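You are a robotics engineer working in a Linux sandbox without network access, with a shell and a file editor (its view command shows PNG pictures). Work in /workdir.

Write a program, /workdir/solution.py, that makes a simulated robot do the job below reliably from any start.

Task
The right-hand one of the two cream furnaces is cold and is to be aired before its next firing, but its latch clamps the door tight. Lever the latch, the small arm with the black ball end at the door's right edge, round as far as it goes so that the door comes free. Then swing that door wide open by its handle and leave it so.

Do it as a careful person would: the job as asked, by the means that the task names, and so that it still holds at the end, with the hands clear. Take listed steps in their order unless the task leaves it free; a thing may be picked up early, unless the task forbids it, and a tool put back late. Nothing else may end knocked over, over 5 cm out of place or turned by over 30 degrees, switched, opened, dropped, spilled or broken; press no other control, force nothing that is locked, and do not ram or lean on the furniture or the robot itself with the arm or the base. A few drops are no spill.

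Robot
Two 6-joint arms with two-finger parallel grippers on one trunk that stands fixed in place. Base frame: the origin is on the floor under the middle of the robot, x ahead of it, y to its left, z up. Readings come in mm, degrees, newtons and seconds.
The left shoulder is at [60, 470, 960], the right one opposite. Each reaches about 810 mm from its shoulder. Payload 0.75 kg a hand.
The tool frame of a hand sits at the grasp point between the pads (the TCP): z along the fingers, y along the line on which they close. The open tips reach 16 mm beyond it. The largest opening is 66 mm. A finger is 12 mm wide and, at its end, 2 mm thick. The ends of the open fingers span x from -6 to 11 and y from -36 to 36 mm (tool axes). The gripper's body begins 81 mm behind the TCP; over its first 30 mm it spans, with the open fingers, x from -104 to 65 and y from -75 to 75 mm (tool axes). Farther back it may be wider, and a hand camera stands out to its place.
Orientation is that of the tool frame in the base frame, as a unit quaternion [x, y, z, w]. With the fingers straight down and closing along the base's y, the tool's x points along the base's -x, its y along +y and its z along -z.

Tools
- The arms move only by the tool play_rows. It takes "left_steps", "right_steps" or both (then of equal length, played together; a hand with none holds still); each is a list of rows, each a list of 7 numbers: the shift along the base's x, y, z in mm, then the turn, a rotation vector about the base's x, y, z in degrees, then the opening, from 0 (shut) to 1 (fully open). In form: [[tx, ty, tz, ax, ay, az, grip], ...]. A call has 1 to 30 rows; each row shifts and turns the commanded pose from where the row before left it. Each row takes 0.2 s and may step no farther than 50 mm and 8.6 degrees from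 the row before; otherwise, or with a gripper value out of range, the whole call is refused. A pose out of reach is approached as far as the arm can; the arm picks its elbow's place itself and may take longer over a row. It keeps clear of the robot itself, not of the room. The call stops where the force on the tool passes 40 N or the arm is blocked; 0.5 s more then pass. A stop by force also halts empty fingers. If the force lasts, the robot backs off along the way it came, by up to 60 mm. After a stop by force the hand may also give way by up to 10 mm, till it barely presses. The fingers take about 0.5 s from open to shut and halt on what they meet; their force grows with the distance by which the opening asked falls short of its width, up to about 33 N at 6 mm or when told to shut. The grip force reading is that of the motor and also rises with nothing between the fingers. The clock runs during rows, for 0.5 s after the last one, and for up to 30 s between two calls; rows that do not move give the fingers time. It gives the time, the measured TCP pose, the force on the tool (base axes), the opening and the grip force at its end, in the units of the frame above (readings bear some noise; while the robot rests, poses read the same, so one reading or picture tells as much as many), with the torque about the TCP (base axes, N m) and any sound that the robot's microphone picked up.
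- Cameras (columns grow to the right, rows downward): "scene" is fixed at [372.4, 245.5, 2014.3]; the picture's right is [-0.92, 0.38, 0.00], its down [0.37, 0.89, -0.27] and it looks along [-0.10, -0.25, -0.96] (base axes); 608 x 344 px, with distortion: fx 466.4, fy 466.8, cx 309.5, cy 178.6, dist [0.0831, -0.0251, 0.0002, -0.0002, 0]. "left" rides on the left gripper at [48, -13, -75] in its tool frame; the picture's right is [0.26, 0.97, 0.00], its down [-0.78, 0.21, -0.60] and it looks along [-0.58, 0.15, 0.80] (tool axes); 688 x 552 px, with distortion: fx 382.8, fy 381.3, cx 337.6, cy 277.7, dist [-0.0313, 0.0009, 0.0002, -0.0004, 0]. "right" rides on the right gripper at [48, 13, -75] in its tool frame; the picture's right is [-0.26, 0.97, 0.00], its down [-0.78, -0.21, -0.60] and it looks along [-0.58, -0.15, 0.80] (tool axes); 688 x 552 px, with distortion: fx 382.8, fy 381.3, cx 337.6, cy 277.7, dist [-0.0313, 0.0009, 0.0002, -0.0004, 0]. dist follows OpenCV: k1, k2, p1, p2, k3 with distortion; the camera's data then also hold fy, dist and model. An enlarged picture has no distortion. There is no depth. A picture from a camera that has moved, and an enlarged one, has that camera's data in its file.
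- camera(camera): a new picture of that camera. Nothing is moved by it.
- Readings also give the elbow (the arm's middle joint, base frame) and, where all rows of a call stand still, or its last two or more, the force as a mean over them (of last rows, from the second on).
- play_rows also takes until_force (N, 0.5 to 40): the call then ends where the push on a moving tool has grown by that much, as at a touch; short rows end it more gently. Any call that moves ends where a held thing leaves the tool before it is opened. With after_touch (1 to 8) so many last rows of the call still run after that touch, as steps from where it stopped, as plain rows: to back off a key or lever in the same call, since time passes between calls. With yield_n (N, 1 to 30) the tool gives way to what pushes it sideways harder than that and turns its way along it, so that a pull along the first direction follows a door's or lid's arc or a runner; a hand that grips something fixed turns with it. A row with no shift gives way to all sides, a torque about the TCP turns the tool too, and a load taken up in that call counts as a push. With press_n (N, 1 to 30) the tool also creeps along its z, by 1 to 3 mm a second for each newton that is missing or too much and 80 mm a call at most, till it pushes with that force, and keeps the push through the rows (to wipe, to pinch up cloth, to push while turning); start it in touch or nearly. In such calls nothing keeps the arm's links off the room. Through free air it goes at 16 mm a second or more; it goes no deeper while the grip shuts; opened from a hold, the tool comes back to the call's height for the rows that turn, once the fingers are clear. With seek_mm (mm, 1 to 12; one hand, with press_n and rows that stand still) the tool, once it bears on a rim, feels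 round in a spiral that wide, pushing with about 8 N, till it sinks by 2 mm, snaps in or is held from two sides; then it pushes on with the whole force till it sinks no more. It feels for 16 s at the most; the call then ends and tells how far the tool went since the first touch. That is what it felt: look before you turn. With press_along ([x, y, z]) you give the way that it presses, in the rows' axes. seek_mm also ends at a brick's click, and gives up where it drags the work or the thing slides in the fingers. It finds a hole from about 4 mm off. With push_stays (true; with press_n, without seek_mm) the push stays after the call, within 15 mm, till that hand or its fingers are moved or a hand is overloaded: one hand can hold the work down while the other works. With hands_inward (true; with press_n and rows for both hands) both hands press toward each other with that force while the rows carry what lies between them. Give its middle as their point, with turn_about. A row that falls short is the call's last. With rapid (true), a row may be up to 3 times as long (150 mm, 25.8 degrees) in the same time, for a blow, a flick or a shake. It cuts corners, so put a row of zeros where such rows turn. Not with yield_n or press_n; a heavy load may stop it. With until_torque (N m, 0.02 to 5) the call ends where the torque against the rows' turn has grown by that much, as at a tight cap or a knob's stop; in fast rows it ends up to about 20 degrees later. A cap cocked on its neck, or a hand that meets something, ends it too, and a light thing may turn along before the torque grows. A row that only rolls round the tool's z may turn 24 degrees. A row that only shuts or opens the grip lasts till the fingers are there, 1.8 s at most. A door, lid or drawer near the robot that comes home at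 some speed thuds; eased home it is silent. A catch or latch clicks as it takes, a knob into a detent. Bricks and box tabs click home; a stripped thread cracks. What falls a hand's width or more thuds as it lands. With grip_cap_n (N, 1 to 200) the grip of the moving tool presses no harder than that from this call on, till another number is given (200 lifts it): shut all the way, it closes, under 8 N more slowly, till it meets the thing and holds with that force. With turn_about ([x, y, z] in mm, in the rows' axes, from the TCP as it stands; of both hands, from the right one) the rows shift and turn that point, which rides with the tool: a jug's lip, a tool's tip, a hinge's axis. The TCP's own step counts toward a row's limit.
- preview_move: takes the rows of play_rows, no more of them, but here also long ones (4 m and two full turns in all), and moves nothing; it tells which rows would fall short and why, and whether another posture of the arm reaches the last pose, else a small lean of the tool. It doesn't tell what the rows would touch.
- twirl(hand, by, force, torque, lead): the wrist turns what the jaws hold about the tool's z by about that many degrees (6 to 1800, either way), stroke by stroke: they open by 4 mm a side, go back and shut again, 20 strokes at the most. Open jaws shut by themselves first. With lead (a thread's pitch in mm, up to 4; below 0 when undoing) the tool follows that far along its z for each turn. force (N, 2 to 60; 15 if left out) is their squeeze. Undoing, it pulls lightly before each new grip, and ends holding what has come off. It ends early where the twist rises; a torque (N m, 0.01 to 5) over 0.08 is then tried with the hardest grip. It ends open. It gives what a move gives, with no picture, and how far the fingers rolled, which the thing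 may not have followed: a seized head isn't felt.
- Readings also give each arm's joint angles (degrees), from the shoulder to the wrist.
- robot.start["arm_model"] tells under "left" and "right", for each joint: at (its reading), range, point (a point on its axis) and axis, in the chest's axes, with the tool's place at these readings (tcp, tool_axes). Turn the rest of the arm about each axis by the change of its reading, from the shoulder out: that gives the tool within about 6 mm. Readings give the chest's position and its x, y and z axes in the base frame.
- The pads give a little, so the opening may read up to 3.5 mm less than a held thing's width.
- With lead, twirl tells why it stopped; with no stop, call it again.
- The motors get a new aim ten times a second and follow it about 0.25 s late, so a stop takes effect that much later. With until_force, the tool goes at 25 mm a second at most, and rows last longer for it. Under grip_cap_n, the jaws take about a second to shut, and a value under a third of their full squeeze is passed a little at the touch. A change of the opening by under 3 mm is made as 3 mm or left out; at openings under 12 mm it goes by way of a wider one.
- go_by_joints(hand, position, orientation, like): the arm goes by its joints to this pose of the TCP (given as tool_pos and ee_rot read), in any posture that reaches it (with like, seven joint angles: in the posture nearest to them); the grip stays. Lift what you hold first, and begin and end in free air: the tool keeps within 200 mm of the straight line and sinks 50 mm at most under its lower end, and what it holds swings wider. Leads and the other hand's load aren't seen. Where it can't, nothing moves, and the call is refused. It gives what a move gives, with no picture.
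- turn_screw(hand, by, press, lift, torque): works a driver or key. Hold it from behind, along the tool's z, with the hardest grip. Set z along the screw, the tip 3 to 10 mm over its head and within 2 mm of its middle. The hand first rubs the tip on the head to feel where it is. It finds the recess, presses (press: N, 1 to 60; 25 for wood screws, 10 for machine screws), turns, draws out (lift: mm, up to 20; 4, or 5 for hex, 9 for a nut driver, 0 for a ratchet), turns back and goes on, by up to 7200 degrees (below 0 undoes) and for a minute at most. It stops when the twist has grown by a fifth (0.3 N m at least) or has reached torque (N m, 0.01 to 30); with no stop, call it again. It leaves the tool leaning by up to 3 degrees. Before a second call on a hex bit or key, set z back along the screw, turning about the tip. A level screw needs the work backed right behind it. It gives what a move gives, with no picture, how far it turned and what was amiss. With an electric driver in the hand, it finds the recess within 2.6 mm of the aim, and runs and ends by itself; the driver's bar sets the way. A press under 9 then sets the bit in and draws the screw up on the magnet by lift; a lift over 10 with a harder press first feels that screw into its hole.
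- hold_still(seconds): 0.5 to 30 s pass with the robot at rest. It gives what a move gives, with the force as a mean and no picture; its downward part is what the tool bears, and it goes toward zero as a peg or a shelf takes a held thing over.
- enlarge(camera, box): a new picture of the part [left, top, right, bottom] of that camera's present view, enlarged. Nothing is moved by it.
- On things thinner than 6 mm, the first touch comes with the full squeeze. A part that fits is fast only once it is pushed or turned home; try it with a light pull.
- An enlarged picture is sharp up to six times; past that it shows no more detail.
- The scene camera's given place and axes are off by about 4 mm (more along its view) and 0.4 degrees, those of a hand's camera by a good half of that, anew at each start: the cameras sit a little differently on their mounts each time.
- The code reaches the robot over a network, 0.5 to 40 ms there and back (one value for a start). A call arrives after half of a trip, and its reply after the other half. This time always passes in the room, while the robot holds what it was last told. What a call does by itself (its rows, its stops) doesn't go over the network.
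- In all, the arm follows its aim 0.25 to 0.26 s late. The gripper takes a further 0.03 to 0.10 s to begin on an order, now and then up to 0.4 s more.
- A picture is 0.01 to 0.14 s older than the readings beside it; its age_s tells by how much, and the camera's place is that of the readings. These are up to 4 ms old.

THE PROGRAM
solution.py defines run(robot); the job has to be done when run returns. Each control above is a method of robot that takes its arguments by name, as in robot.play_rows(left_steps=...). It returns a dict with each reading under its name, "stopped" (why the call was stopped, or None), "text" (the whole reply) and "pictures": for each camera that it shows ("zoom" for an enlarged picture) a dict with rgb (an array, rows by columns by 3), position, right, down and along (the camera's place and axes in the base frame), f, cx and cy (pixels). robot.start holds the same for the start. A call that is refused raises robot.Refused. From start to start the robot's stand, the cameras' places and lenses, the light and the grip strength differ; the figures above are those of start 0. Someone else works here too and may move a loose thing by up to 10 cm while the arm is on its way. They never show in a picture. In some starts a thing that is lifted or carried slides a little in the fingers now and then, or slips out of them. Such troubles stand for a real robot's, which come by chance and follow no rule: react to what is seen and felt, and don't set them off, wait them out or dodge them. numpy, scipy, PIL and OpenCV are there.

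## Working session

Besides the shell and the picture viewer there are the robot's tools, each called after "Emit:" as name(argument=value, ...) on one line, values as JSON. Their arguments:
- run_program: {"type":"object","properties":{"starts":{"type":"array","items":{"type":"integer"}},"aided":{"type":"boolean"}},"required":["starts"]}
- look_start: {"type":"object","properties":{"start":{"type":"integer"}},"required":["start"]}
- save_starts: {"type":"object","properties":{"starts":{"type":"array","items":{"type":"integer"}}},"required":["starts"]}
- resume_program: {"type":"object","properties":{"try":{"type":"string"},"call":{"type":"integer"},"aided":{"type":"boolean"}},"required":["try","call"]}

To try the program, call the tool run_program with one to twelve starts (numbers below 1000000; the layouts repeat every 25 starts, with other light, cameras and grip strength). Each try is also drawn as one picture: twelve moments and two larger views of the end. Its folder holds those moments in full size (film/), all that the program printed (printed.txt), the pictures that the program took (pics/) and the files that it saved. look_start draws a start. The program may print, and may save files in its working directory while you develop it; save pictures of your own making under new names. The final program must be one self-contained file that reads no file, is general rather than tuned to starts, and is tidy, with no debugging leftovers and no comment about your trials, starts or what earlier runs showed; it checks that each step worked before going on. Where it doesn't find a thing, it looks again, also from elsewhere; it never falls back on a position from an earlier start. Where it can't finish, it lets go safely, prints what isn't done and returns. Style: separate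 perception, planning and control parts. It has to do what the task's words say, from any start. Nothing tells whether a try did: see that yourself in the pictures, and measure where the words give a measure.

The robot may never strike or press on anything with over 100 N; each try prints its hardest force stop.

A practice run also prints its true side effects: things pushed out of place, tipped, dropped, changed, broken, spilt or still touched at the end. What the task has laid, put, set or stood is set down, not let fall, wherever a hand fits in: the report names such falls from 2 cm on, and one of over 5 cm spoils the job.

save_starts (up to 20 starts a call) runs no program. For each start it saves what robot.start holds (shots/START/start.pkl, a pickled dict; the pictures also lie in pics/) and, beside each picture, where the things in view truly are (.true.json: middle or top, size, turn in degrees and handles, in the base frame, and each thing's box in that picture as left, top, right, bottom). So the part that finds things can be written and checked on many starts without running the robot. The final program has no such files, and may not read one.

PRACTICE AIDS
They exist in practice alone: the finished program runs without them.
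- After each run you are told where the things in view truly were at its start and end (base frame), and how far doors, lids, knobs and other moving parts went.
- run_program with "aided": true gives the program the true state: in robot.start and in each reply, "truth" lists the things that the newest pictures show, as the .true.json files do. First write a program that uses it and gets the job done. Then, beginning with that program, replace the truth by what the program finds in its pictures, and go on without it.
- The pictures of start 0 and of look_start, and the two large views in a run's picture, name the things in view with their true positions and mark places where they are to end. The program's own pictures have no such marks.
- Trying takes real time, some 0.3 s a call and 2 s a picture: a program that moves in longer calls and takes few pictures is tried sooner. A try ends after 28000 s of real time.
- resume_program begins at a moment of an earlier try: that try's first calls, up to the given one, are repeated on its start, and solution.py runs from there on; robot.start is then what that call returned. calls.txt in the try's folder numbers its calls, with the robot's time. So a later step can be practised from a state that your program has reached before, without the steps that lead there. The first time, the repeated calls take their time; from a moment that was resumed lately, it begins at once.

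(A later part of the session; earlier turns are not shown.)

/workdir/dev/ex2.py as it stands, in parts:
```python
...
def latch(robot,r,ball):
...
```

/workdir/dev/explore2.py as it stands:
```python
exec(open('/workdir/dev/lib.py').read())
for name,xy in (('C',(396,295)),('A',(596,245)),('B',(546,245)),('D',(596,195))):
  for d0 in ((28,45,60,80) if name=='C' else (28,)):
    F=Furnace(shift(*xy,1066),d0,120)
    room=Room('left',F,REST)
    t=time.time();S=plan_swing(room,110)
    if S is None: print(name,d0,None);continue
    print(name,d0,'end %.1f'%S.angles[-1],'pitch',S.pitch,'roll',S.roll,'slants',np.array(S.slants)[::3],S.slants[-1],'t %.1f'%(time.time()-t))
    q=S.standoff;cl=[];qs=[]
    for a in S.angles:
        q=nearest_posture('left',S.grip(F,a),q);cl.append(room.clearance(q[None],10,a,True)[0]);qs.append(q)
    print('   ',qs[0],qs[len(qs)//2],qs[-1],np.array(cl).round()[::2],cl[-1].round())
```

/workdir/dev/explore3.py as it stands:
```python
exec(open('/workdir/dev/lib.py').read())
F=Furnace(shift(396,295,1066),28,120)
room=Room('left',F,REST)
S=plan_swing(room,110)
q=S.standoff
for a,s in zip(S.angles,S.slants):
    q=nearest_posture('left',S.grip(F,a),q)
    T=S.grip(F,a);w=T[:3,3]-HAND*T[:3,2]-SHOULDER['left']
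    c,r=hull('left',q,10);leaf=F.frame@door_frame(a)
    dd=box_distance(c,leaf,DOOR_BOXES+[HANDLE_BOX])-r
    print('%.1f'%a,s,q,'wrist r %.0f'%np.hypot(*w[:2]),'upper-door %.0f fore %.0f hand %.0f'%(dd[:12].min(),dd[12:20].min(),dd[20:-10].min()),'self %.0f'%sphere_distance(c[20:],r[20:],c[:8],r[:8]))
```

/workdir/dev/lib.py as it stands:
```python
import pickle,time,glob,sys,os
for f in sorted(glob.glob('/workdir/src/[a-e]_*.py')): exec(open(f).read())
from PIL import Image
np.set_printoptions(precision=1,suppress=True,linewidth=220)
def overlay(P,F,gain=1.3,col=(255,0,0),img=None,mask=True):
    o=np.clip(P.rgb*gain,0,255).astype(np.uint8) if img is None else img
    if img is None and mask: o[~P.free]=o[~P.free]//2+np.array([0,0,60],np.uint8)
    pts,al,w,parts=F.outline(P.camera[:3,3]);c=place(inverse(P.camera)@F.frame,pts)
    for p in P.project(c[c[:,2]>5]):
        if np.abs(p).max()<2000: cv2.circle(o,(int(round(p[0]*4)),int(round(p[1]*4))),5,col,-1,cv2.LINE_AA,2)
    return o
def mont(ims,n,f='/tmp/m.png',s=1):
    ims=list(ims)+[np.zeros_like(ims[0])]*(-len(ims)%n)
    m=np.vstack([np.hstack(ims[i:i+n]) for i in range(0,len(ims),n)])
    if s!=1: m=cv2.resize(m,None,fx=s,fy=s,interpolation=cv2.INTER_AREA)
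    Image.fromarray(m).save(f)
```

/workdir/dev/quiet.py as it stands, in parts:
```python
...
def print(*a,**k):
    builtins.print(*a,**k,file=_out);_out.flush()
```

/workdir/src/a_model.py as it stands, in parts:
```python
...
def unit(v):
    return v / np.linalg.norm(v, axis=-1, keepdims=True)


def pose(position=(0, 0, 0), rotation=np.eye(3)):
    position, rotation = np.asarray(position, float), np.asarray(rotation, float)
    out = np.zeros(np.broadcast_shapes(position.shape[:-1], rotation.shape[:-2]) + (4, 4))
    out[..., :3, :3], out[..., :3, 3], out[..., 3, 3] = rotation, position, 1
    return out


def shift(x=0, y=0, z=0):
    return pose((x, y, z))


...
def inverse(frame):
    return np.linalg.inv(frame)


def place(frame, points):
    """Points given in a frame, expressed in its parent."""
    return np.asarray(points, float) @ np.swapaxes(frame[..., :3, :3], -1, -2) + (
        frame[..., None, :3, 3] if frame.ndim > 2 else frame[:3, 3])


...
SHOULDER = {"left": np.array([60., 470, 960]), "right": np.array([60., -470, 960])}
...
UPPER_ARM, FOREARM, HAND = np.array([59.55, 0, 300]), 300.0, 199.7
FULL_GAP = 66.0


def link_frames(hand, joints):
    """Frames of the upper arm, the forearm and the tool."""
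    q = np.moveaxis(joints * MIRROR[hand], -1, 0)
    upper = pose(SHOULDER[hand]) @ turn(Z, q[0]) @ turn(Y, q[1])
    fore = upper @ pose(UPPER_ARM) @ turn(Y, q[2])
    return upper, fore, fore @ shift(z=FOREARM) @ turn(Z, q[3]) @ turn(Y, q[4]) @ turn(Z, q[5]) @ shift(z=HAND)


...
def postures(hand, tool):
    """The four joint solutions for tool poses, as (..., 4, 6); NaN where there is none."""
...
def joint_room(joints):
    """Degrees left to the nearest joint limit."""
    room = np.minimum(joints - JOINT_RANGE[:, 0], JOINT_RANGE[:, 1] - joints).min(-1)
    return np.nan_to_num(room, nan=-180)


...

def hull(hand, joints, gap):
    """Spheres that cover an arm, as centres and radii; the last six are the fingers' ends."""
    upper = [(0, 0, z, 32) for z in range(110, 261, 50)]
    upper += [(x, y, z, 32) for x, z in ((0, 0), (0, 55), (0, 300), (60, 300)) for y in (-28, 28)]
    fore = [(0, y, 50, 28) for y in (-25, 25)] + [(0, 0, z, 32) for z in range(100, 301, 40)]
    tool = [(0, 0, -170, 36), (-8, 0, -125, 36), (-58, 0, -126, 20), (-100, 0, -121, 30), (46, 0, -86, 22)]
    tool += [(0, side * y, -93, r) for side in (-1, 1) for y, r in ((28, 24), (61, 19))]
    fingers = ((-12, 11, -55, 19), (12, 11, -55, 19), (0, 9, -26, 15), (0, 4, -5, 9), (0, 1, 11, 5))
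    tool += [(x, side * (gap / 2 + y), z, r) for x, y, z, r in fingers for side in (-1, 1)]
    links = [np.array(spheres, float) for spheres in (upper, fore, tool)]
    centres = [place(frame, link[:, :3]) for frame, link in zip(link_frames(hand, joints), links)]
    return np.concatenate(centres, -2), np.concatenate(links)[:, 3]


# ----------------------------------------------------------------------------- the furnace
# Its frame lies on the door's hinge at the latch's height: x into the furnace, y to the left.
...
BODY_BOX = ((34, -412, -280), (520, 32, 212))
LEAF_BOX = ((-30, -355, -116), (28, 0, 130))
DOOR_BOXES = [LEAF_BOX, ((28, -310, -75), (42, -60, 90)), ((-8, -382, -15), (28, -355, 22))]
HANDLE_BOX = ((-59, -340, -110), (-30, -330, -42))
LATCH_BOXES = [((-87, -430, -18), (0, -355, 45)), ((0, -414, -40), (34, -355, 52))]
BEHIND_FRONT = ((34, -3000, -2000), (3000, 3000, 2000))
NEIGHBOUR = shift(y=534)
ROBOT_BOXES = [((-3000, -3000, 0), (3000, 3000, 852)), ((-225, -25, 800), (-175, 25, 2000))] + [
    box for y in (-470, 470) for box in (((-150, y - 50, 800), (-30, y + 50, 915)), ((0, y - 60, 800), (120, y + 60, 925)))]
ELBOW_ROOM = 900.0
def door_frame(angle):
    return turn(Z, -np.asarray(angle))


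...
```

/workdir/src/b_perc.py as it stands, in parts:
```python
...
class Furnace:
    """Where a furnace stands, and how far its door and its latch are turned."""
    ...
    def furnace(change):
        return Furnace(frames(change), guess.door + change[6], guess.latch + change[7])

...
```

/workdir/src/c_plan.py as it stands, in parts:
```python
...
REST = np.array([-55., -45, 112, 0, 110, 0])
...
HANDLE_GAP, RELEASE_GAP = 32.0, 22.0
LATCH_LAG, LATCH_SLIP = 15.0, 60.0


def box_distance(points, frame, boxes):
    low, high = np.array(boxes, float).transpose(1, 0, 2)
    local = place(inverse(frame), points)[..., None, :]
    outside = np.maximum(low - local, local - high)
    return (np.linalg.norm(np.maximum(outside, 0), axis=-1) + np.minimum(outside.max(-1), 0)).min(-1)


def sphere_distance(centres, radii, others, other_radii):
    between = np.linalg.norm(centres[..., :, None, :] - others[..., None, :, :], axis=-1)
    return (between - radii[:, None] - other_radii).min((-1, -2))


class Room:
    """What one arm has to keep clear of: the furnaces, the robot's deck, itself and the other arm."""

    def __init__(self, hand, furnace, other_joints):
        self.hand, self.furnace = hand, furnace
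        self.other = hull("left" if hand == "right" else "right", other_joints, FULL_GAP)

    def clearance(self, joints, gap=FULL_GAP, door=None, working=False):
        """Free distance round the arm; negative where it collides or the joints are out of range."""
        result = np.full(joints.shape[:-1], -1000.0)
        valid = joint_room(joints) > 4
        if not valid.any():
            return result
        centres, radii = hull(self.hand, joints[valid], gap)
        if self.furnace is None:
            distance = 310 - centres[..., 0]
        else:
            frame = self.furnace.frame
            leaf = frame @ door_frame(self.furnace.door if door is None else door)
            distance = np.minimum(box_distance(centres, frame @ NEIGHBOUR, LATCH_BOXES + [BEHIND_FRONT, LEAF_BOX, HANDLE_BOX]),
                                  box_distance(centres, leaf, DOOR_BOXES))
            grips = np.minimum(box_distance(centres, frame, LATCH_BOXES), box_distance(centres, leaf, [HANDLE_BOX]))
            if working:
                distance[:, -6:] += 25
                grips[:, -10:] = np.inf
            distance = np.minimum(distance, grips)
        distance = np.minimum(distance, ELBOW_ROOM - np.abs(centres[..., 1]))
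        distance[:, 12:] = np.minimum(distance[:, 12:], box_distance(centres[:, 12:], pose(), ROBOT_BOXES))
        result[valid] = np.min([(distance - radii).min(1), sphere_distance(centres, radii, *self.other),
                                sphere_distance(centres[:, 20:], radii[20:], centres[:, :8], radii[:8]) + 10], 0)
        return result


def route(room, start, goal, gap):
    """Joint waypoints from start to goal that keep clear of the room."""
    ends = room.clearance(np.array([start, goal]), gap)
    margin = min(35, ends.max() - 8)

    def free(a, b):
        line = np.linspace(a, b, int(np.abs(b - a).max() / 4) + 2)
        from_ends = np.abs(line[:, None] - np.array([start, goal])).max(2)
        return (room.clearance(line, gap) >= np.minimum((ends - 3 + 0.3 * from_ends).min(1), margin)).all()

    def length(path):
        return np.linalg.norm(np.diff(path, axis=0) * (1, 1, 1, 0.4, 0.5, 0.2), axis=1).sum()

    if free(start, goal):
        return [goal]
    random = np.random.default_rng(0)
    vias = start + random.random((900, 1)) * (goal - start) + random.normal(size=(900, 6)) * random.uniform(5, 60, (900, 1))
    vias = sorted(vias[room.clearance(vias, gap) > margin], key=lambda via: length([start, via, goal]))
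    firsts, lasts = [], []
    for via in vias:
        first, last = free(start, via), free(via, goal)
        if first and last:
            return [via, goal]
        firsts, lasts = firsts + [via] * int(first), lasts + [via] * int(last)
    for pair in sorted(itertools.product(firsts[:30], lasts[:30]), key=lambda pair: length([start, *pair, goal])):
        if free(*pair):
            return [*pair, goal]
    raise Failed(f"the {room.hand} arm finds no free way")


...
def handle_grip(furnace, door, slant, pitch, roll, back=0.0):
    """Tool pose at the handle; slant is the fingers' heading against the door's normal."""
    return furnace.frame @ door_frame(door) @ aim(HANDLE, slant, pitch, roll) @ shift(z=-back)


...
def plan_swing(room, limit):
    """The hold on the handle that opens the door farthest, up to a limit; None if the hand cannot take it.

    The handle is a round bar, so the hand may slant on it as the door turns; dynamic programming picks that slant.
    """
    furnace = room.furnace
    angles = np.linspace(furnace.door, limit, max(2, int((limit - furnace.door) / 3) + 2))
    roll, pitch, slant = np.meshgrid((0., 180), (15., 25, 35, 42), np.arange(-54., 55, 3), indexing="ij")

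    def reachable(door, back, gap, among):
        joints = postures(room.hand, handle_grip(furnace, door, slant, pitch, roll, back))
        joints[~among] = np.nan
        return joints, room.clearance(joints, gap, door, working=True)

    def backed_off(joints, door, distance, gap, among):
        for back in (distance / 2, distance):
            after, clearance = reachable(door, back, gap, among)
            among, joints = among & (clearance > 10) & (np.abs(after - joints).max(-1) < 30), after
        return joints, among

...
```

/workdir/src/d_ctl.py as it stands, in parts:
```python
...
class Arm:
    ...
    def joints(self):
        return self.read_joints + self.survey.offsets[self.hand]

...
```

Emit:
run_program(starts=[3], aided=true)

```text
start 3: the program ran to its end; ended at 21 s after 117 calls; force stops 0; side effects: furnace2 latch was not taken as far as it goes; furnace2 door was not taken as far as it goes; picture: runs/020_start3/film.png
truly, at the start (base frame, mm): right furnace latch middle [552.0, -131.0, 1066.0], turned to -0.0 degrees (shut 0.0, open 120.0); right furnace door middle [596.0, 58.0, 1073.0], turned to 0.0 degrees (shut 0.0, open 110.0); left furnace latch middle [552.0, 403.0, 1066.0], turned to -0.0 degrees (shut 0.0, open 120.0); left furnace door middle [596.0, 592.0, 1073.0], turned to 0.0 degrees (shut 0.0, open 110.0); left furnace controller heat dial middle [674.0, 549.0, 1366.0], turned to 0.0 degrees (shut 0.0, open 120.0); left furnace controller power switch middle [683.0, 449.0, 1367.0], turned to 24.0 degrees (shut 0.0, open 24.0)
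truly, at the end (base frame, mm): right furnace latch middle [552.0, -131.0, 1066.0], turned to -0.0 degrees (shut 0.0, open 120.0); right furnace door middle [596.0, 58.0, 1073.0], turned to 0.0 degrees (shut 0.0, open 110.0)
truly, parts that move: right furnace latch turns from 0 (shut) to 120 (open) degrees: -0 at the start, -0 to -0 on the way, -0 at the end; right furnace door turns from 0 (shut) to 110 (open) degrees: 0 at the start, 0 to 0 on the way, 0 at the end; left furnace latch turns from 0 (shut) to 120 (open) degrees: -0 at the start, -0 to -0 on the way, -0 at the end; left furnace door turns from 0 (shut) to 110 (open) degrees: 0 at the start, 0 to 0 on the way, 0 at the end; left furnace controller heat dial turns from 0 (shut) to 120 (open) degrees: 0 at the start, 0 to 0 on the way, 0 at the end; left furnace controller power switch turns from 0 (shut) to 24 (open) degrees: 24 at the start, 24 to 24 on the way, 24 at the end; right furnace controller start key slides from 0 (shut) to 3 (open) mm: -0 at the start, -0 to -0 on the way, -0 at the end
left hand would fall short: row 19, 20, 21, 22, 23, 24, 25, 26, 27, 28, 29 (row 19: the arm would meet the robot's body; short by 4.0 mm and 1.0 degrees; no clear posture reaches the last pose from here; it does with the tool turned by [15.0, -18.0, -18.0] degrees about the base axes)
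```

```bash
cd /workdir && cat > dev/prev.py <<'E'
exec(open('/workdir/dev/lib.py').read())
import re
res=pickle.load(open(sys.argv[1],'rb'));F=Furnace(shift(396,295,1066))
last=None
for roll,s,p,q0,t in res:
    m=re.search(r'\(row (\d+): ([^;]*);',t)
    if (roll,s)!=last: print('\nroll',roll,'slant',s,end=': ');last=(roll,s)
    if not m: print('p',p,t[:40],end=' | ');continue
    n=int(m.group(1));door=80+n-2-1
    if n<3: print('p%d -'%p,end=' | ');continue
    q=postures('left',handle_grip(F,door,s,p,roll));q=q[np.abs(q-q0).sum(1).argmin()]
    c,r=hull('left',q,6);d=np.linalg.norm(c[20:,None]-c[:8],axis=-1)-r[20:,None]-r[:8];i,j=np.unravel_index(d.argmin(),d.shape)
    print('p%d %d%s (%d:%d,%d)'%(p,door,'' if 'body' in m.group(2) else '!'+m.group(2)[:14],d.min(),i,j),end=' | ')
E
python3 dev/prev.py runs/020_start3/res.pkl
```

```text
roll 0 slant -70: p-10 83 (24:6,4) | p0 94 (18:13,6) | p10 95 (19:13,6) | p20 97 (17:15,4) | p30 98 (14:15,4) | p40 99 (10:17,4) | p50 101 (2:17,4) | p 60 every row is in reach | 
roll 0 slant -60: p-10 - | p0 80 (16:6,4) | p10 82 (16:6,6) | p20 84 (21:6,6) | p30 96 (16:13,4) | p40 98 (12:15,4) | p50 100 (5:17,4) | p60 103 (-3:17,4) | 
roll 0 slant -50: p-10 - | p0 - | p10 - | p20 80 (21:6,6) | p30 84 (20:6,6) | p40 96 (15:13,4) | p50 98 (12:15,4) | p60 101 (1:17,4) | 
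roll 0 slant -40: p-10 - | p0 - | p10 - | p20 - | p30 83 (16:6,6) | p40 87 (22:6,6) | p50 96 (16:13,4) | p60 100 (5:17,4) | 
roll 0 slant -30: p-10 - | p0 - | p10 - | p20 - | p30 83 (12:4,4) | p40 88 (15:4,4) | p50 93 (21:11,4) | p60 98 (12:15,4) | 
roll 180 slant -60: p0 80 (16:8,4) | p20 84 (21:8,6) | p30 96 (16:14,4) | p40 98 (12:16,4) | p50 99 (10:18,4) | p60 101 (2:18,4) | 
roll 180 slant -50: p0 - | p20 80 (21:8,6) | p30 83 (24:8,6) | p40 96 (15:14,4) | p50 98 (12:16,4) | p60 101 (1:18,4) | 
roll 180 slant -40: p0 - | p20 - | p30 82 (22:8,6) | p40 87 (22:8,6) | p50 96 (16:14,4) | p60 100 (5:18,4) | 
roll 180 slant -30: p0 - | p20 - | p30 - | p40 88 (15:8,6) | p50 93 (21:10,4) | p60 98 (12:16,4) | 
roll 0 slant 50: p-10 82 (22:8,5) | p0 83 (20:8,7) | p10 84 (19:8,7) | p20 86 (17:8,7) | p30 88 (19:8,7) | p40 92!joint 1 at its (21:12,5) | p50 94!joint 1 at its (22:12,5) | p60 97!the arm can't  (16:14,5) | 
roll 0 slant 60: p-10 85 (25:8,5) | p0 86 (24:8,7) | p10 88 (19:8,7) | p20 89 (22:8,7) | p30 92 (22:8,7) | p40 94!joint 1 at its (19:12,5) | p50 96!the arm can't  (16:14,5) | p60 97 (16:14,5) | 
roll 0 slant 70: p-10 89 (26:8,7) | p0 90 (26:8,7) | p10 92 (23:12,5) | p20 93 (21:12,5) | p30 94 (20:14,5) | p40 95 (19:14,5) | p50 97 (14:14,5) | p60 98 (12:16,5) | 
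roll 0 slant 80: p-10 92 (24:14,7) | p0 93 (21:14,7) | p10 94 (19:14,7) | p20 95 (17:14,5) | p30 95 (20:14,5) | p40 96 (18:14,5) | p50 97 (16:16,5) | p60 99 (9:16,5) | 
roll 0 slant 90: p-10 94 (17:14,7) | p0 94 (21:14,7) | p10 95 (19:14,7) | p20 95 (23:14,5) | p30 96 (20:14,5) | p40 97 (17:16,5) | p50 98 (13:16,5) | p60 99 (10:18,5) | 
```

```bash
cd /workdir && cat > dev/prevfit.py <<'E'
exec(open('/workdir/dev/lib.py').read())
import re
F=Furnace(shift(396,295,1066));D=[]
for f in sys.argv[1:]:
  for roll,s,p,q0,t in pickle.load(open(f,'rb')):
    m=re.search(r'\(row (\d+): ([^;]*);',t)
    if not m or 'body' not in m.group(2) or int(m.group(1))<4: continue
    door=80+int(m.group(1))-2-0.5
    q=postures('left',handle_grip(F,door,s,p,roll));q=q[np.abs(q-q0).sum(1).argmin()]
    up,_,T=link_frames('left',q);D.append((roll,s,p,door,q,up,T))
def boxpts(lo,hi,step=6):
    g=np.array(list(itertools.product(*[np.linspace(a,b,max(2,int((b-a)/step)+1)) for a,b in zip(lo,hi)])));return g[((g==lo)|(g==hi)).any(1)]
rail=boxpts((-12,-75,-104),(12,75,-81));body=boxpts((-48,-25,-140),(20,25,-97));fb=boxpts((-28,-28,-81),(28,28,-50))
fing=np.concatenate([boxpts((-w,-t,z),(w,t,z+.1)) for z,w,t in ((16,5,4),(0,11,13),(-16,17,22),(-36,24,28),(-52,29,28))])
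UP=[((-17,-50,-15),(17,50,60)),((-15,-30,60),(15,30,300))]
for roll,s,p,door,q,up,T in D:
    o=[box_distance(place(T,P),up,UP).min() for P in (rail,body,fb,fing)]
    def seg(P):
        l=place(inverse(up),place(T,P));e=unit(UPPER_ARM);t=np.clip(l@e,0,306);return np.linalg.norm(l-np.outer(t,e),axis=1).min()
    print(roll,s,p,door,'box',np.round(o),'axis',np.round([seg(P) for P in (rail,body,fb,fing)]),'sh in tool',place(inverse(T),SHOULDER['left']).round())
E
python3 dev/prevfit.py runs/020_start3/res.pkl
```

```text
0 -70 -10 83.5 box [33. 80. 60. 60.] axis [ 56.  95.  97. 101.] sh in tool [  17. -141.  -78.]
0 -70 0 94.5 box [45. 82. 38. 19.] axis [54. 84. 61. 59.] sh in tool [ 30. -93. -19.]
0 -70 10 95.5 box [52. 87. 44. 19.] axis [60. 89. 63. 60.] sh in tool [ 32. -88.  -9.]
0 -70 20 97.5 box [60. 93. 49. 15.] axis [70. 93. 63. 57.] sh in tool [ 30. -78.   4.]
0 -70 30 98.5 box [66. 98. 53. 16.] axis [76. 97. 66. 57.] sh in tool [ 27. -73.  13.]
0 -70 40 99.5 box [ 71. 101.  57.  14.] axis [ 82. 101.  68.  56.] sh in tool [ 22. -68.  21.]
0 -70 50 101.5 box [ 77. 103.  60.   9.] axis [ 90. 102.  68.  51.] sh in tool [ 12. -57.  29.]
0 -60 10 82.5 box [22. 71. 59. 61.] axis [ 56. 105. 103. 112.] sh in tool [  47. -129.  -96.]
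0 -60 20 84.5 box [30. 76. 54. 54.] axis [ 56. 105.  99. 102.] sh in tool [  59. -123.  -75.]
0 -60 30 96.5 box [53. 88. 44. 16.] axis [59. 93. 66. 60.] sh in tool [ 38. -80.  -6.]
0 -60 40 98.5 box [62. 95. 50. 13.] axis [69. 97. 66. 56.] sh in tool [ 32. -72.   8.]
0 -60 50 100.5 box [69. 99. 55.  9.] axis [ 79. 100.  67.  53.] sh in tool [ 23. -63.  20.]
0 -60 60 103.5 box [ 77. 102.  59.   7.] axis [ 91. 101.  67.  46.] sh in tool [  7. -49.  31.]
0 -50 30 84.5 box [28. 69. 49. 48.] axis [57. 99. 93. 98.] sh in tool [  82. -106.  -81.]
0 -50 40 96.5 box [49. 84. 40. 13.] axis [55. 95. 62. 56.] sh in tool [ 48. -75. -10.]
0 -50 50 98.5 box [60. 94. 50. 12.] axis [ 65. 101.  67.  54.] sh in tool [ 40. -68.   6.]
0 -50 60 101.5 box [69. 99. 55.  5.] axis [ 77. 102.  68.  50.] sh in tool [ 24. -57.  21.]
0 -40 30 83.5 box [20. 55. 42. 47.] axis [55. 91. 87. 99.] sh in tool [  93.  -85. -101.]
0 -40 40 87.5 box [32. 68. 36. 36.] axis [53. 92. 81. 82.] sh in tool [ 93. -82. -64.]
0 -40 50 96.5 box [50. 84. 39. 13.] axis [54. 96. 60. 54.] sh in tool [ 58. -67. -10.]
0 -40 60 100.5 box [64. 97. 52. 10.] axis [ 68. 103.  66.  48.] sh in tool [ 38. -57.  13.]
0 -30 30 83.5 box [17. 43. 33. 44.] axis [51. 80. 80. 96.] sh in tool [ 100.  -61. -113.]
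0 -30 40 88.5 box [28. 57. 23. 23.] axis [42. 80. 69. 71.] sh in tool [ 96. -62. -68.]
0 -30 50 93.5 box [42. 74. 30. 19.] axis [45. 87. 59. 59.] sh in tool [ 81. -60. -29.]
0 -30 60 98.5 box [56. 89. 44.  9.] axis [ 60. 100.  60.  51.] sh in tool [ 57. -55.   2.]
180 -60 20 84.5 box [30. 70. 54. 54.] axis [ 56. 101.  99. 102.] sh in tool [-59. 123. -75.]
180 -60 30 96.5 box [53. 88. 44. 16.] axis [59. 96. 66. 60.] sh in tool [-38.  80.  -6.]
180 -60 40 98.5 box [62. 95. 50. 13.] axis [ 69. 102.  66.  56.] sh in tool [-32.  72.   8.]
180 -60 50 99.5 box [ 67. 100.  55.  14.] axis [ 75. 106.  69.  56.] sh in tool [-27.  67.  17.]
180 -60 60 101.5 box [ 73. 104.  58.   9.] axis [ 83. 109.  70.  52.] sh in tool [-15.  58.  26.]
180 -50 30 83.5 box [29. 60. 53. 53.] axis [ 61.  91.  97. 103.] sh in tool [-85. 107. -87.]
180 -50 40 96.5 box [49. 83. 40. 13.] axis [55. 95. 62. 56.] sh in tool [-48.  75. -10.]
180 -50 50 98.5 box [60. 94. 50. 12.] axis [ 65. 102.  67.  54.] sh in tool [-40.  68.   6.]
180 -50 60 101.5 box [ 69. 101.  55.   5.] axis [ 77. 106.  68.  50.] sh in tool [-24.  57.  21.]
180 -40 30 82.5 box [25. 41. 47. 52.] axis [ 61.  78.  92. 104.] sh in tool [ -96.   86. -107.]
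180 -40 40 87.5 box [32. 57. 36. 36.] axis [53. 79. 81. 82.] sh in tool [-93.  82. -64.]
180 -40 50 96.5 box [50. 80. 39. 13.] axis [54. 96. 60. 54.] sh in tool [-58.  67. -10.]
180 -40 60 100.5 box [64. 97. 52. 10.] axis [ 68. 104.  66.  48.] sh in tool [-38.  57.  13.]
180 -30 40 88.5 box [28. 44. 23. 23.] axis [42. 64. 69. 71.] sh in tool [-96.  62. -68.]
180 -30 50 93.5 box [42. 66. 30. 19.] axis [45. 80. 59. 59.] sh in tool [-81.  60. -29.]
180 -30 60 98.5 box [56. 86. 44.  9.] axis [60. 99. 60. 51.] sh in tool [-57.  55.   2.]
0 50 -10 82.5 box [27. 76. 62. 62.] axis [ 56.  94.  98. 105.] sh in tool [ 15. 141. -90.]
0 50 0 83.5 box [26. 75. 61. 61.] axis [ 54.  99.  99. 106.] sh in tool [ 30. 134. -85.]
0 50 10 84.5 box [27. 74. 55. 55.] axis [ 54. 104. 100. 104.] sh in tool [ 44. 128. -78.]
0 50 20 86.5 box [27. 71. 44. 44.] axis [47. 98. 90. 92.] sh in tool [ 57. 115. -68.]
0 50 30 88.5 box [31. 72. 37. 35.] axis [45. 94. 82. 82.] sh in tool [ 66. 102. -55.]
0 60 -10 85.5 box [33. 78. 52. 52.] axis [50. 91. 90. 92.] sh in tool [ 19. 134. -66.]
0 60 0 86.5 box [33. 79. 52. 51.] axis [48. 94. 91. 93.] sh in tool [ 30. 127. -62.]
0 60 10 88.5 box [29. 73. 40. 38.] axis [43. 93. 86. 86.] sh in tool [ 40. 114. -56.]
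0 60 20 89.5 box [33. 75. 38. 34.] axis [45. 96. 82. 81.] sh in tool [ 49. 108. -48.]
0 60 30 92.5 box [33. 71. 29. 19.] axis [41. 88. 65. 66.] sh in tool [ 56.  88. -37.]
0 60 60 97.5 box [55. 88. 43. 14.] axis [58. 98. 60. 53.] sh in tool [63. 55. -2.]
0 70 -10 89.5 box [34. 76. 39. 33.] axis [44. 83. 75. 75.] sh in tool [ 22. 117. -46.]
0 70 0 90.5 box [34. 76. 38. 32.] axis [43. 85. 75. 75.] sh in tool [ 30. 110. -43.]
0 70 10 92.5 box [32. 71. 30. 21.] axis [40. 83. 69. 69.] sh in tool [ 37.  97. -38.]
0 70 20 93.5 box [35. 74. 31. 19.] axis [43. 87. 65. 64.] sh in tool [ 43.  90. -32.]
0 70 30 94.5 box [40. 77. 34. 16.] axis [47. 91. 63. 60.] sh in tool [ 49.  84. -24.]
0 70 40 95.5 box [46. 82. 38. 14.] axis [51. 95. 62. 58.] sh in tool [ 52.  77. -15.]
0 70 50 97.5 box [51. 85. 40. 12.] axis [55. 96. 58. 51.] sh in tool [54. 64. -6.]
0 70 60 98.5 box [57. 91. 46. 10.] axis [ 60. 101.  62.  52.] sh in tool [54. 57.  3.]
0 80 -10 92.5 box [38. 77. 35. 24.] axis [47. 81. 64. 64.] sh in tool [ 25. 103. -31.]
0 80 0 93.5 box [39. 77. 35. 23.] axis [47. 82. 63. 63.] sh in tool [ 30.  97. -28.]
0 80 10 94.5 box [40. 78. 35. 17.] axis [48. 84. 62. 61.] sh in tool [ 35.  90. -24.]
0 80 20 95.5 box [43. 79. 36. 13.] axis [50. 86. 62. 58.] sh in tool [ 39.  84. -19.]
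0 80 30 95.5 box [49. 86. 42. 17.] axis [55. 94. 67. 61.] sh in tool [ 42.  84. -12.]
0 80 40 96.5 box [53. 89. 45. 17.] axis [58. 98. 66. 59.] sh in tool [44. 77. -6.]
0 80 50 97.5 box [57. 92. 48. 15.] axis [ 61. 102.  67.  57.] sh in tool [45. 71.  1.]
0 80 60 99.5 box [60. 94. 49.  9.] axis [ 63. 103.  64.  50.] sh in tool [46. 58.  8.]
0 90 -10 94.5 box [45. 81. 38. 16.] axis [55. 82. 58. 56.] sh in tool [ 27.  94. -19.]
0 90 0 94.5 box [50. 86. 43. 20.] axis [58. 88. 63. 60.] sh in tool [ 30.  94. -14.]
0 90 10 95.5 box [50. 86. 43. 18.] axis [59. 88. 63. 59.] sh in tool [ 32.  88. -11.]
0 90 20 95.5 box [55. 91. 48. 22.] axis [63. 94. 68. 64.] sh in tool [34. 88. -5.]
0 90 30 96.5 box [57. 92. 48. 20.] axis [64. 96. 68. 63.] sh in tool [35. 82. -1.]
0 90 40 97.5 box [59. 94. 50. 16.] axis [65. 98. 68. 59.] sh in tool [36. 76.  3.]
0 90 50 98.5 box [62. 96. 52. 13.] axis [ 67. 102.  69.  55.] sh in tool [37. 69.  8.]
0 90 60 99.5 box [65. 99. 55. 14.] axis [ 68. 106.  70.  53.] sh in tool [37. 63. 13.]
```

```bash
cd /workdir && python3 - <<'E'
s=open('src/a_model.py').read()
a=s.index('def hull(');b=s.index('# ----------------------------------------------------------------------------- the furnace')
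s=s[:a]+'''def hull(frames, gap):
    """Spheres that cover an arm's links, as centres and radii."""
    upper = [(0, y, z, 24) for z in (0, 48) for y in (-28, 28)] + [(0, 0, z, 32) for z in range(110, 261, 50)]
    upper += [(x, y, 300, 32) for x in (0, 60) for y in (-28, 28)]
    fore = [(0, y, 50, 28) for y in (-25, 25)] + [(0, 0, z, 32) for z in range(100, 301, 40)]
    body = [(0, 0, -170, 36), (-8, 0, -125, 36), (-58, 0, -126, 20), (-100, 0, -121, 30), (44, 0, -88, 20)]
    body += [(0, side * y, -93, r) for side in (-1, 1) for y, r in ((28, 24), (62, 18))]
    finger = ((-12, 11, -55, 18), (12, 11, -55, 18), (0, 9, -26, 14), (0, 4, -5, 9), (0, 1, 11, 5))
    fingers = [(x, side * (gap / 2 + y), z, r) for x, y, z, r in finger for side in (-1, 1)]
    links = [np.array(spheres, float) for spheres in (upper, fore, body + fingers)]
    centres = [place(frame, link[:, :3]) for frame, link in zip(frames, links)]
    return np.concatenate(centres, -2), np.concatenate(links)[:, 3]


'''+s[b:]
s=s.replace("FULL_GAP = 66.0\n","""FULL_GAP = 66.0
UPPER_ARM_BOXES = [((-17, -50, -15), (17, 50, 60)), ((-15, -30, 60), (15, 30, 300))]
BELOW_ELBOW, GRIPPER_BODY, FINGERS, FINGER_ENDS = slice(12, None), slice(20, 29), slice(29, None), slice(33, None)
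""")
s=s.replace("LEAF_BOX = ((-30, -355","LEAF_BOX = ((-27, -355")
open('src/a_model.py','w').write(s)
E
cat > dev/prevfit2.py <<'E'
exec(open('/workdir/dev/lib.py').read())
import re
F=Furnace(shift(396,295,1066));D=[]
for f in sys.argv[1:]:
  for roll,s,p,q0,t in pickle.load(open(f,'rb')):
    m=re.search(r'\(row (\d+): ([^;]*);',t)
    if not m or 'body' not in m.group(2) or int(m.group(1))<4: continue
    door=80+int(m.group(1))-2-0.5
    q=postures('left',handle_grip(F,door,s,p,roll));q=q[np.abs(q-q0).sum(1).argmin()]
    fr=link_frames('left',q);c,r=hull(fr,6);d=box_distance(c,fr[0],UPPER_ARM_BOXES)-r
    D.append((d[GRIPPER_BODY].min(),d[FINGERS].min(),roll,s,p,door))
for d in sorted(D): print('%.0f/%.0f'%d[:2],end='  ')
E
python3 dev/prevfit2.py runs/020_start3/res.pkl
```

```text
18/43  22/48  23/59  26/58  26/53  28/60  28/54  29/44  29/27  29/27  30/39  30/51  31/23  32/56  32/55  32/55  33/49  33/38  33/59  34/51  34/25  34/37  34/33  34/36  35/39  35/39  35/20  38/23  38/19  39/16  40/18  42/14  43/25  43/25  44/18  45/17  45/18  48/19  48/16  48/16  49/21  49/17  49/17  49/18  50/14  51/19  51/18  51/18  52/19  54/23  55/17  56/20  56/17  56/12  56/12  57/13  58/16  58/13  58/13  59/10  59/14  60/14  60/13  60/13  62/7  62/7  63/12  65/15  66/12  68/4  68/4  68/7  71/11  72/8  77/10  77/8  
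```

```bash
cd /workdir && python3 - <<'E'
s=open('src/c_plan.py').read()
a=s.index('class Room:');b=s.index('def route(')
s=s[:a]+'''class Room:
    """What one arm has to keep clear of: the furnaces, the robot's deck, itself and the other arm."""

    def __init__(self, hand, furnace, other_joints):
        self.hand, self.furnace = hand, furnace
        self.other = hull(link_frames("left" if hand == "right" else "right", other_joints), FULL_GAP)

    def clearance(self, joints, gap=FULL_GAP, door=None, working=False):
        """Free distance round the arm; negative where it collides or the joints are out of range.

        A working hand may have its fingers on the handle or the latch.
        """
        result = np.full(joints.shape[:-1], -1000.0)
        valid = joint_room(joints) > 4
        if not valid.any():
            return result
        frames = link_frames(self.hand, joints[valid])
        centres, radii = hull(frames, gap)
        if self.furnace is None:
            distance = UNKNOWN_BEYOND - centres[..., 0]
        else:
            frame = self.furnace.frame
            leaf = frame @ door_frame(self.furnace.door if door is None else door)
            distance = np.minimum(box_distance(centres, frame @ NEIGHBOUR, LATCH_BOXES + [BEHIND_FRONT, LEAF_BOX, HANDLE_BOX]),
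                                  box_distance(centres, leaf, DOOR_BOXES))
            grips = np.minimum(box_distance(centres, frame, LATCH_BOXES), box_distance(centres, leaf, [HANDLE_BOX]))
            if working:
                distance[:, FINGER_ENDS] += 8
                grips[:, FINGERS] = np.inf
            distance = np.minimum(distance, grips)
        distance = np.minimum(distance, ELBOW_ROOM - np.abs(centres[..., 1]))
        distance[:, BELOW_ELBOW] = np.minimum(distance, box_distance(centres, pose(), ROBOT_BOXES))[:, BELOW_ELBOW]
        for part, keep_off in ((GRIPPER_BODY, 26), (FINGERS, 3)):
            distance[:, part] = np.minimum(distance[:, part], box_distance(centres[:, part], frames[0], UPPER_ARM_BOXES) - keep_off)
        result[valid] = np.minimum((distance - radii).min(1), sphere_distance(centres, radii, *self.other))
        return result


'''+s[b:]
s=s.replace("LATCH_LAG, LATCH_SLIP = 15.0, 60.0\n","LATCH_LAG, LATCH_SLIP = 15.0, 60.0\nUNKNOWN_BEYOND = 310.0\n")
open('src/c_plan.py','w').write(s)
E
cat > dev/explore4.py <<'E'
exec(open('/workdir/dev/lib.py').read())
F=Furnace(shift(396,295,1066),28,120)
room=Room('left',F,REST)
sl=np.arange(-45,1,5.)
for up in (0,10):
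  for roll in (180,):
    print('up',up,'roll',roll,'  (max door/hand-door/finger-door)',sl)
    for pitch in (40,45,50,55,60,65):
        out=[]
        for s in sl:
            doors=np.arange(80,104,.5)
            q=postures('left',shift(z=up)@handle_grip(F,doors,s,pitch,roll))[:,0]
            fr=link_frames('left',q);c,r=hull(fr,10);d=box_distance(c,fr[0],UPPER_ARM_BOXES)-r
            ok=(d[:,GRIPPER_BODY].min(1)>36)&(d[:,FINGERS].min(1)>13)&(joint_room(q)>4)
            dd=box_distance(c[0],F.frame@door_frame(80),DOOR_BOXES)-r
            out.append('%5.1f/%3.0f/%3.0f'%(doors[np.argmin(ok)]-.5,dd[GRIPPER_BODY].min(),dd[FINGERS].min()))
        print('  p',pitch,' | '.join(out))
E
python3 dev/explore4.py
```

```text
up 0 roll 180   (max door/hand-door/finger-door) [-45. -40. -35. -30. -25. -20. -15. -10.  -5.   0.]
  p 40  95.5/ 16/ 12 |  86.5/ 24/ 12 |  79.5/ 32/ 12 |  79.5/ 40/ 12 |  79.5/ 42/ 12 |  79.5/ 44/ 12 |  79.5/ 45/ 12 |  79.5/ 46/ 13 |  79.5/ 46/ 13 |  79.5/ 46/ 14
  p 45  97.0/ 12/ 12 |  95.5/ 20/ 12 |  79.5/ 27/ 12 |  79.5/ 34/ 12 |  79.5/ 35/ 12 |  79.5/ 36/ 13 |  79.5/ 37/ 13 |  79.5/ 38/ 13 |  79.5/ 38/ 14 |  79.5/ 38/ 14
  p 50  97.5/  7/ 13 |  97.0/ 15/ 13 |  96.0/ 22/ 13 |  79.5/ 27/ 13 |  79.5/ 28/ 13 |  79.5/ 28/ 13 |  79.5/ 29/ 14 |  79.5/ 30/ 14 |  79.5/ 30/ 14 |  79.5/ 30/ 15
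  p 55  98.0/  3/ 13 |  97.5/ 10/ 13 |  97.5/ 17/ 13 |  97.0/ 19/ 14 |  80.5/ 20/ 14 |  79.5/ 21/ 14 |  79.5/ 21/ 14 |  79.5/ 21/ 15 |  79.5/ 21/ 15 |  79.5/ 21/ 16
  p 60  99.0/ -2/ 10 |  98.5/  5/ 12 |  98.0/ 12/ 14 |  98.0/ 12/ 14 |  97.5/ 12/ 14 |  97.5/ 13/ 15 |  83.5/ 13/ 15 |  79.5/ 13/ 16 |  82.5/ 13/ 16 |  83.5/ 13/ 17
  p 65  99.0/ -7/  6 |  99.0/ -1/  8 |  99.0/  5/ 10 |  98.5/  5/ 12 |  98.5/  5/ 13 |  98.5/  4/ 15 |  79.5/  4/ 16 |  79.5/  4/ 16 |  82.0/  4/ 17 |  87.0/  4/ 17
up 10 roll 180   (max door/hand-door/finger-door) [-45. -40. -35. -30. -25. -20. -15. -10.  -5.   0.]
  p 40  97.5/ 16/ 12 |  96.0/ 24/ 12 |  79.5/ 32/ 12 |  79.5/ 40/ 12 |  79.5/ 42/ 12 |  79.5/ 44/ 12 |  79.5/ 45/ 12 |  79.5/ 46/ 13 |  79.5/ 46/ 13 |  79.5/ 46/ 14
  p 45  98.0/ 12/ 12 |  97.5/ 20/ 12 |  97.0/ 27/ 12 |  79.5/ 34/ 12 |  79.5/ 35/ 12 |  79.5/ 36/ 13 |  79.5/ 37/ 13 |  79.5/ 38/ 13 |  79.5/ 38/ 14 |  79.5/ 38/ 14
  p 50  99.0/  7/ 13 |  98.0/ 15/ 13 |  97.5/ 22/ 13 |  97.0/ 27/ 13 |  79.5/ 28/ 13 |  79.5/ 28/ 13 |  79.5/ 29/ 14 |  79.5/ 30/ 14 |  79.5/ 30/ 14 |  79.5/ 30/ 15
  p 55  99.5/  3/ 13 |  99.0/ 10/ 13 |  98.5/ 17/ 13 |  98.0/ 19/ 14 |  97.5/ 20/ 14 |  97.0/ 21/ 14 |  81.5/ 21/ 14 |  79.5/ 21/ 15 |  81.0/ 21/ 15 |  82.5/ 21/ 16
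  p 60 100.0/ -2/ 10 |  99.5/  5/ 12 |  99.5/ 12/ 14 |  99.5/ 12/ 14 |  99.0/ 12/ 14 |  98.5/ 13/ 15 |  98.0/ 13/ 15 |  79.5/ 13/ 16 |  82.5/ 13/ 16 |  88.0/ 13/ 16
  p 65 100.5/ -7/  6 | 100.0/ -1/  8 | 100.0/  5/ 10 | 100.0/  5/ 12 |  99.5/  5/ 13 |  99.5/  4/ 15 |  79.5/  4/ 16 |  79.5/  4/ 16 |  82.0/  4/ 17 |  87.0/  4/ 17
```

```bash
cd /workdir && python3 - <<'E'
s=open('src/c_plan.py').read()
s=s.replace('np.meshgrid((0., 180), (15., 25, 35, 42), np.arange(-54., 55, 3), indexing="ij")','np.meshgrid((0., 180), (15., 30, 45, 55), np.arange(-45., 46, 3), indexing="ij")')
s=s.replace("int((limit - furnace.door) / 3) + 2","int((limit - furnace.door) / 2) + 2")
s=s.replace("for back in (distance / 2, distance):\n            after","for back in (0, distance / 2, distance):\n            after")
open('src/c_plan.py','w').write(s)
E
sed -i 's/c,r=hull(.left.,q,10)/c,r=hull(link_frames("left",q),10)/; s/,.self %.0f.%sphere_distance(c\[20:\],r\[20:\],c\[:8\],r\[:8\]))/,"self",*[(box_distance(c[k],link_frames("left",q)[0],UPPER_ARM_BOXES)-r[k]).min().round() for k in (GRIPPER_BODY,FINGERS)])/' dev/explore3.py; python3 dev/explore2.py; python3 dev/explore3.py | awk 'NR%2==1'
```

```text
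C 28 end 90.5 pitch 45.0 roll 0.0 slants [ -6.  -6.  -6.  -6.  -9. -18. -24. -24. -24. -24. -27.] -27.0 t 7.0
    [ 87.8   6.3 107.4 -49.9  48.2  82.4] [ 91.2 -33.9 145.6 -18.6  25.   24.8] [  -6.1  -60.5  155.9   38.5  108.8 -118.8] [12. 12. 12. 12. 12. 12. 12. 11. 11. 11. 11. 11. 11. 11. 11. 10. 10.] 10.0
C 45 end 90.3 pitch 45.0 roll 0.0 slants [-15. -15. -18. -24. -24. -24. -24. -27.] -27.0 t 4.8
    [ 92.2 -14.4 130.9 -45.9  31.6  65.3] [ 84.1 -48.4 152.4  11.4  31.9 -15.8] [  -5.4  -60.7  156.    38.8  108.4 -118. ] [11. 11. 11. 11. 11. 11. 11. 11. 11. 11. 11. 10.] 10.0
C 60 end 90.8 pitch 45.0 roll 0.0 slants [-21. -21. -21. -21. -21. -27.] -27.0 t 3.1
    [ 91.2 -35.  146.2 -17.1  25.2  22.8] [ 78.3 -60.  155.8  19.1  42.3 -27.4] [  -7.1  -60.1  155.8   37.9  109.4 -120.1] [11. 11. 11. 11. 11. 11. 11. 10. 10.] 10.0
C 80 end 85.6 pitch 55.0 roll 180.0 slants [21. 24.] 24.0 t 0.9
    [ 127.3  -50.6  148.8  -34.3   70.9 -103.4] [ 134.7  -57.4  150.9  -34.    76.9 -103. ] [140.9 -59.1 151.3 -34.7  82.1 -97.5] [20. 20.] 20.0
A 28 end 110.0 pitch 15.0 roll 0.0 slants [ 0.  0.  0.  0.  0.  0.  0.  0.  0.  0.  0.  3. 12. 21. 30.] 30.0 t 10.1
    [ 68.3  25.7  97.2  73.7 -40.6 -56.6] [ 40.4 -15.6 153.7 -45.3 -40.6  29.4] [ -32.3   -3.4  141.  -116.5  -93.2   38.7] [19. 19. 19. 19. 19. 19. 19. 19. 19. 19. 19. 19. 19. 19. 19. 19. 19. 19. 18. 18. 18. 18.] 18.0
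B 28 end 110.0 pitch 45.0 roll 0.0 slants [3. 3. 3. 3. 3. 3. 3. 3. 3. 3. 3. 3. 3. 3. 3.] 3.0 t 9.9
    [ 70.6  23.2  82.4 -42.7  48.2  67.5] [ 59.8 -26.7 141.   12.2  21.3 -15.8] [ -18.1  -16.   132.5   35.4   92.8 -132.8] [12. 12. 12. 12. 12. 12. 12. 12. 12. 12. 12. 12. 12. 12. 12. 12. 12. 12. 12. 12. 12. 12.] 12.0
D 28 end 110.0 pitch 15.0 roll 0.0 slants [ 0.  0.  0.  0.  0.  0.  0.  0.  0.  0.  0.  0.  0.  9. 15.] 15.0 t 10.2
    [ 70.5  33.4  83.5  82.  -41.3 -66.1] [ 50.7  -8.8 147.1 -30.7 -36.5  20.6] [ -17.8    0.6  135.9 -116.8  -94.    39.5] [19. 19. 19. 19. 19. 19. 19. 19. 19. 19. 19. 19. 19. 19. 19. 19. 19. 19. 19. 19. 18. 18.] 18.0
28.0 -6.0 [ 87.8   6.3 107.4 -49.9  48.2  82.4] wrist r 367 upper-door 255 fore 135 hand 12 self 309.0 369.0
31.9 -6.0 [ 89.7   2.4 112.5 -50.5  46.1  82.1] wrist r 344 upper-door 263 fore 135 hand 12 self 300.0 354.0
35.8 -6.0 [ 91.6  -1.7 117.4 -50.9  44.1  81.4] wrist r 321 upper-door 271 fore 135 hand 12 self 288.0 337.0
39.7 -6.0 [ 93.5  -5.8 122.2 -51.1  42.3  80.5] wrist r 298 upper-door 279 fore 135 hand 12 self 274.0 320.0
43.6 -6.0 [ 95.4 -10.1 126.8 -51.   40.7  79.1] wrist r 274 upper-door 287 fore 135 hand 12 self 260.0 300.0
47.5 -6.0 [ 97.2 -14.7 131.2 -50.4  39.4  77.1] wrist r 250 upper-door 284 fore 135 hand 12 self 242.0 278.0
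51.4 -9.0 [ 97.6 -20.5 136.3 -47.5  35.4  69.9] wrist r 221 upper-door 275 fore 134 hand 12 self 222.0 256.0
55.3 -15.0 [ 95.4 -27.3 141.5 -38.   29.1  52.6] wrist r 189 upper-door 266 fore 131 hand 11 self 201.0 236.0
59.2 -21.0 [ 91.2 -33.9 145.6 -18.6  25.   24.8] wrist r 161 upper-door 256 fore 127 hand 11 self 176.0 218.0
63.1 -24.0 [ 87.6 -39.9 148.8  -0.8  26.1   1. ] wrist r 137 upper-door 245 fore 124 hand 11 self 154.0 199.0
67.0 -24.0 [ 85.5 -45.9 151.4   7.9  29.8 -10.8] wrist r 115 upper-door 226 fore 124 hand 11 self 132.0 175.0
71.0 -24.0 [ 81.5 -52.1 153.7  16.5  35.4 -23.2] wrist r 94 upper-door 201 fore 124 hand 11 self 111.0 151.0
74.9 -24.0 [ 74.  -58.3 155.4  25.5  43.6 -37.2] wrist r 74 upper-door 175 fore 124 hand 11 self 90.0 123.0
78.8 -24.0 [ 60.5 -63.7 156.6  35.   56.1 -54.1] wrist r 57 upper-door 146 fore 124 hand 11 self 69.0 93.0
82.7 -24.0 [ 37.8 -67.  157.2  43.   75.1 -74.9] wrist r 47 upper-door 114 fore 124 hand 11 self 48.0 63.0
86.6 -27.0 [  12.   -64.   156.6   44.2   96.2 -100. ] wrist r 56 upper-door 85 fore 121 hand 10 self 38.0 43.0
90.5 -27.0 [  -6.1  -60.5  155.9   38.5  108.8 -118.8] wrist r 67 upper-door 61 fore 111 hand 10 self 36.0 23.0
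```

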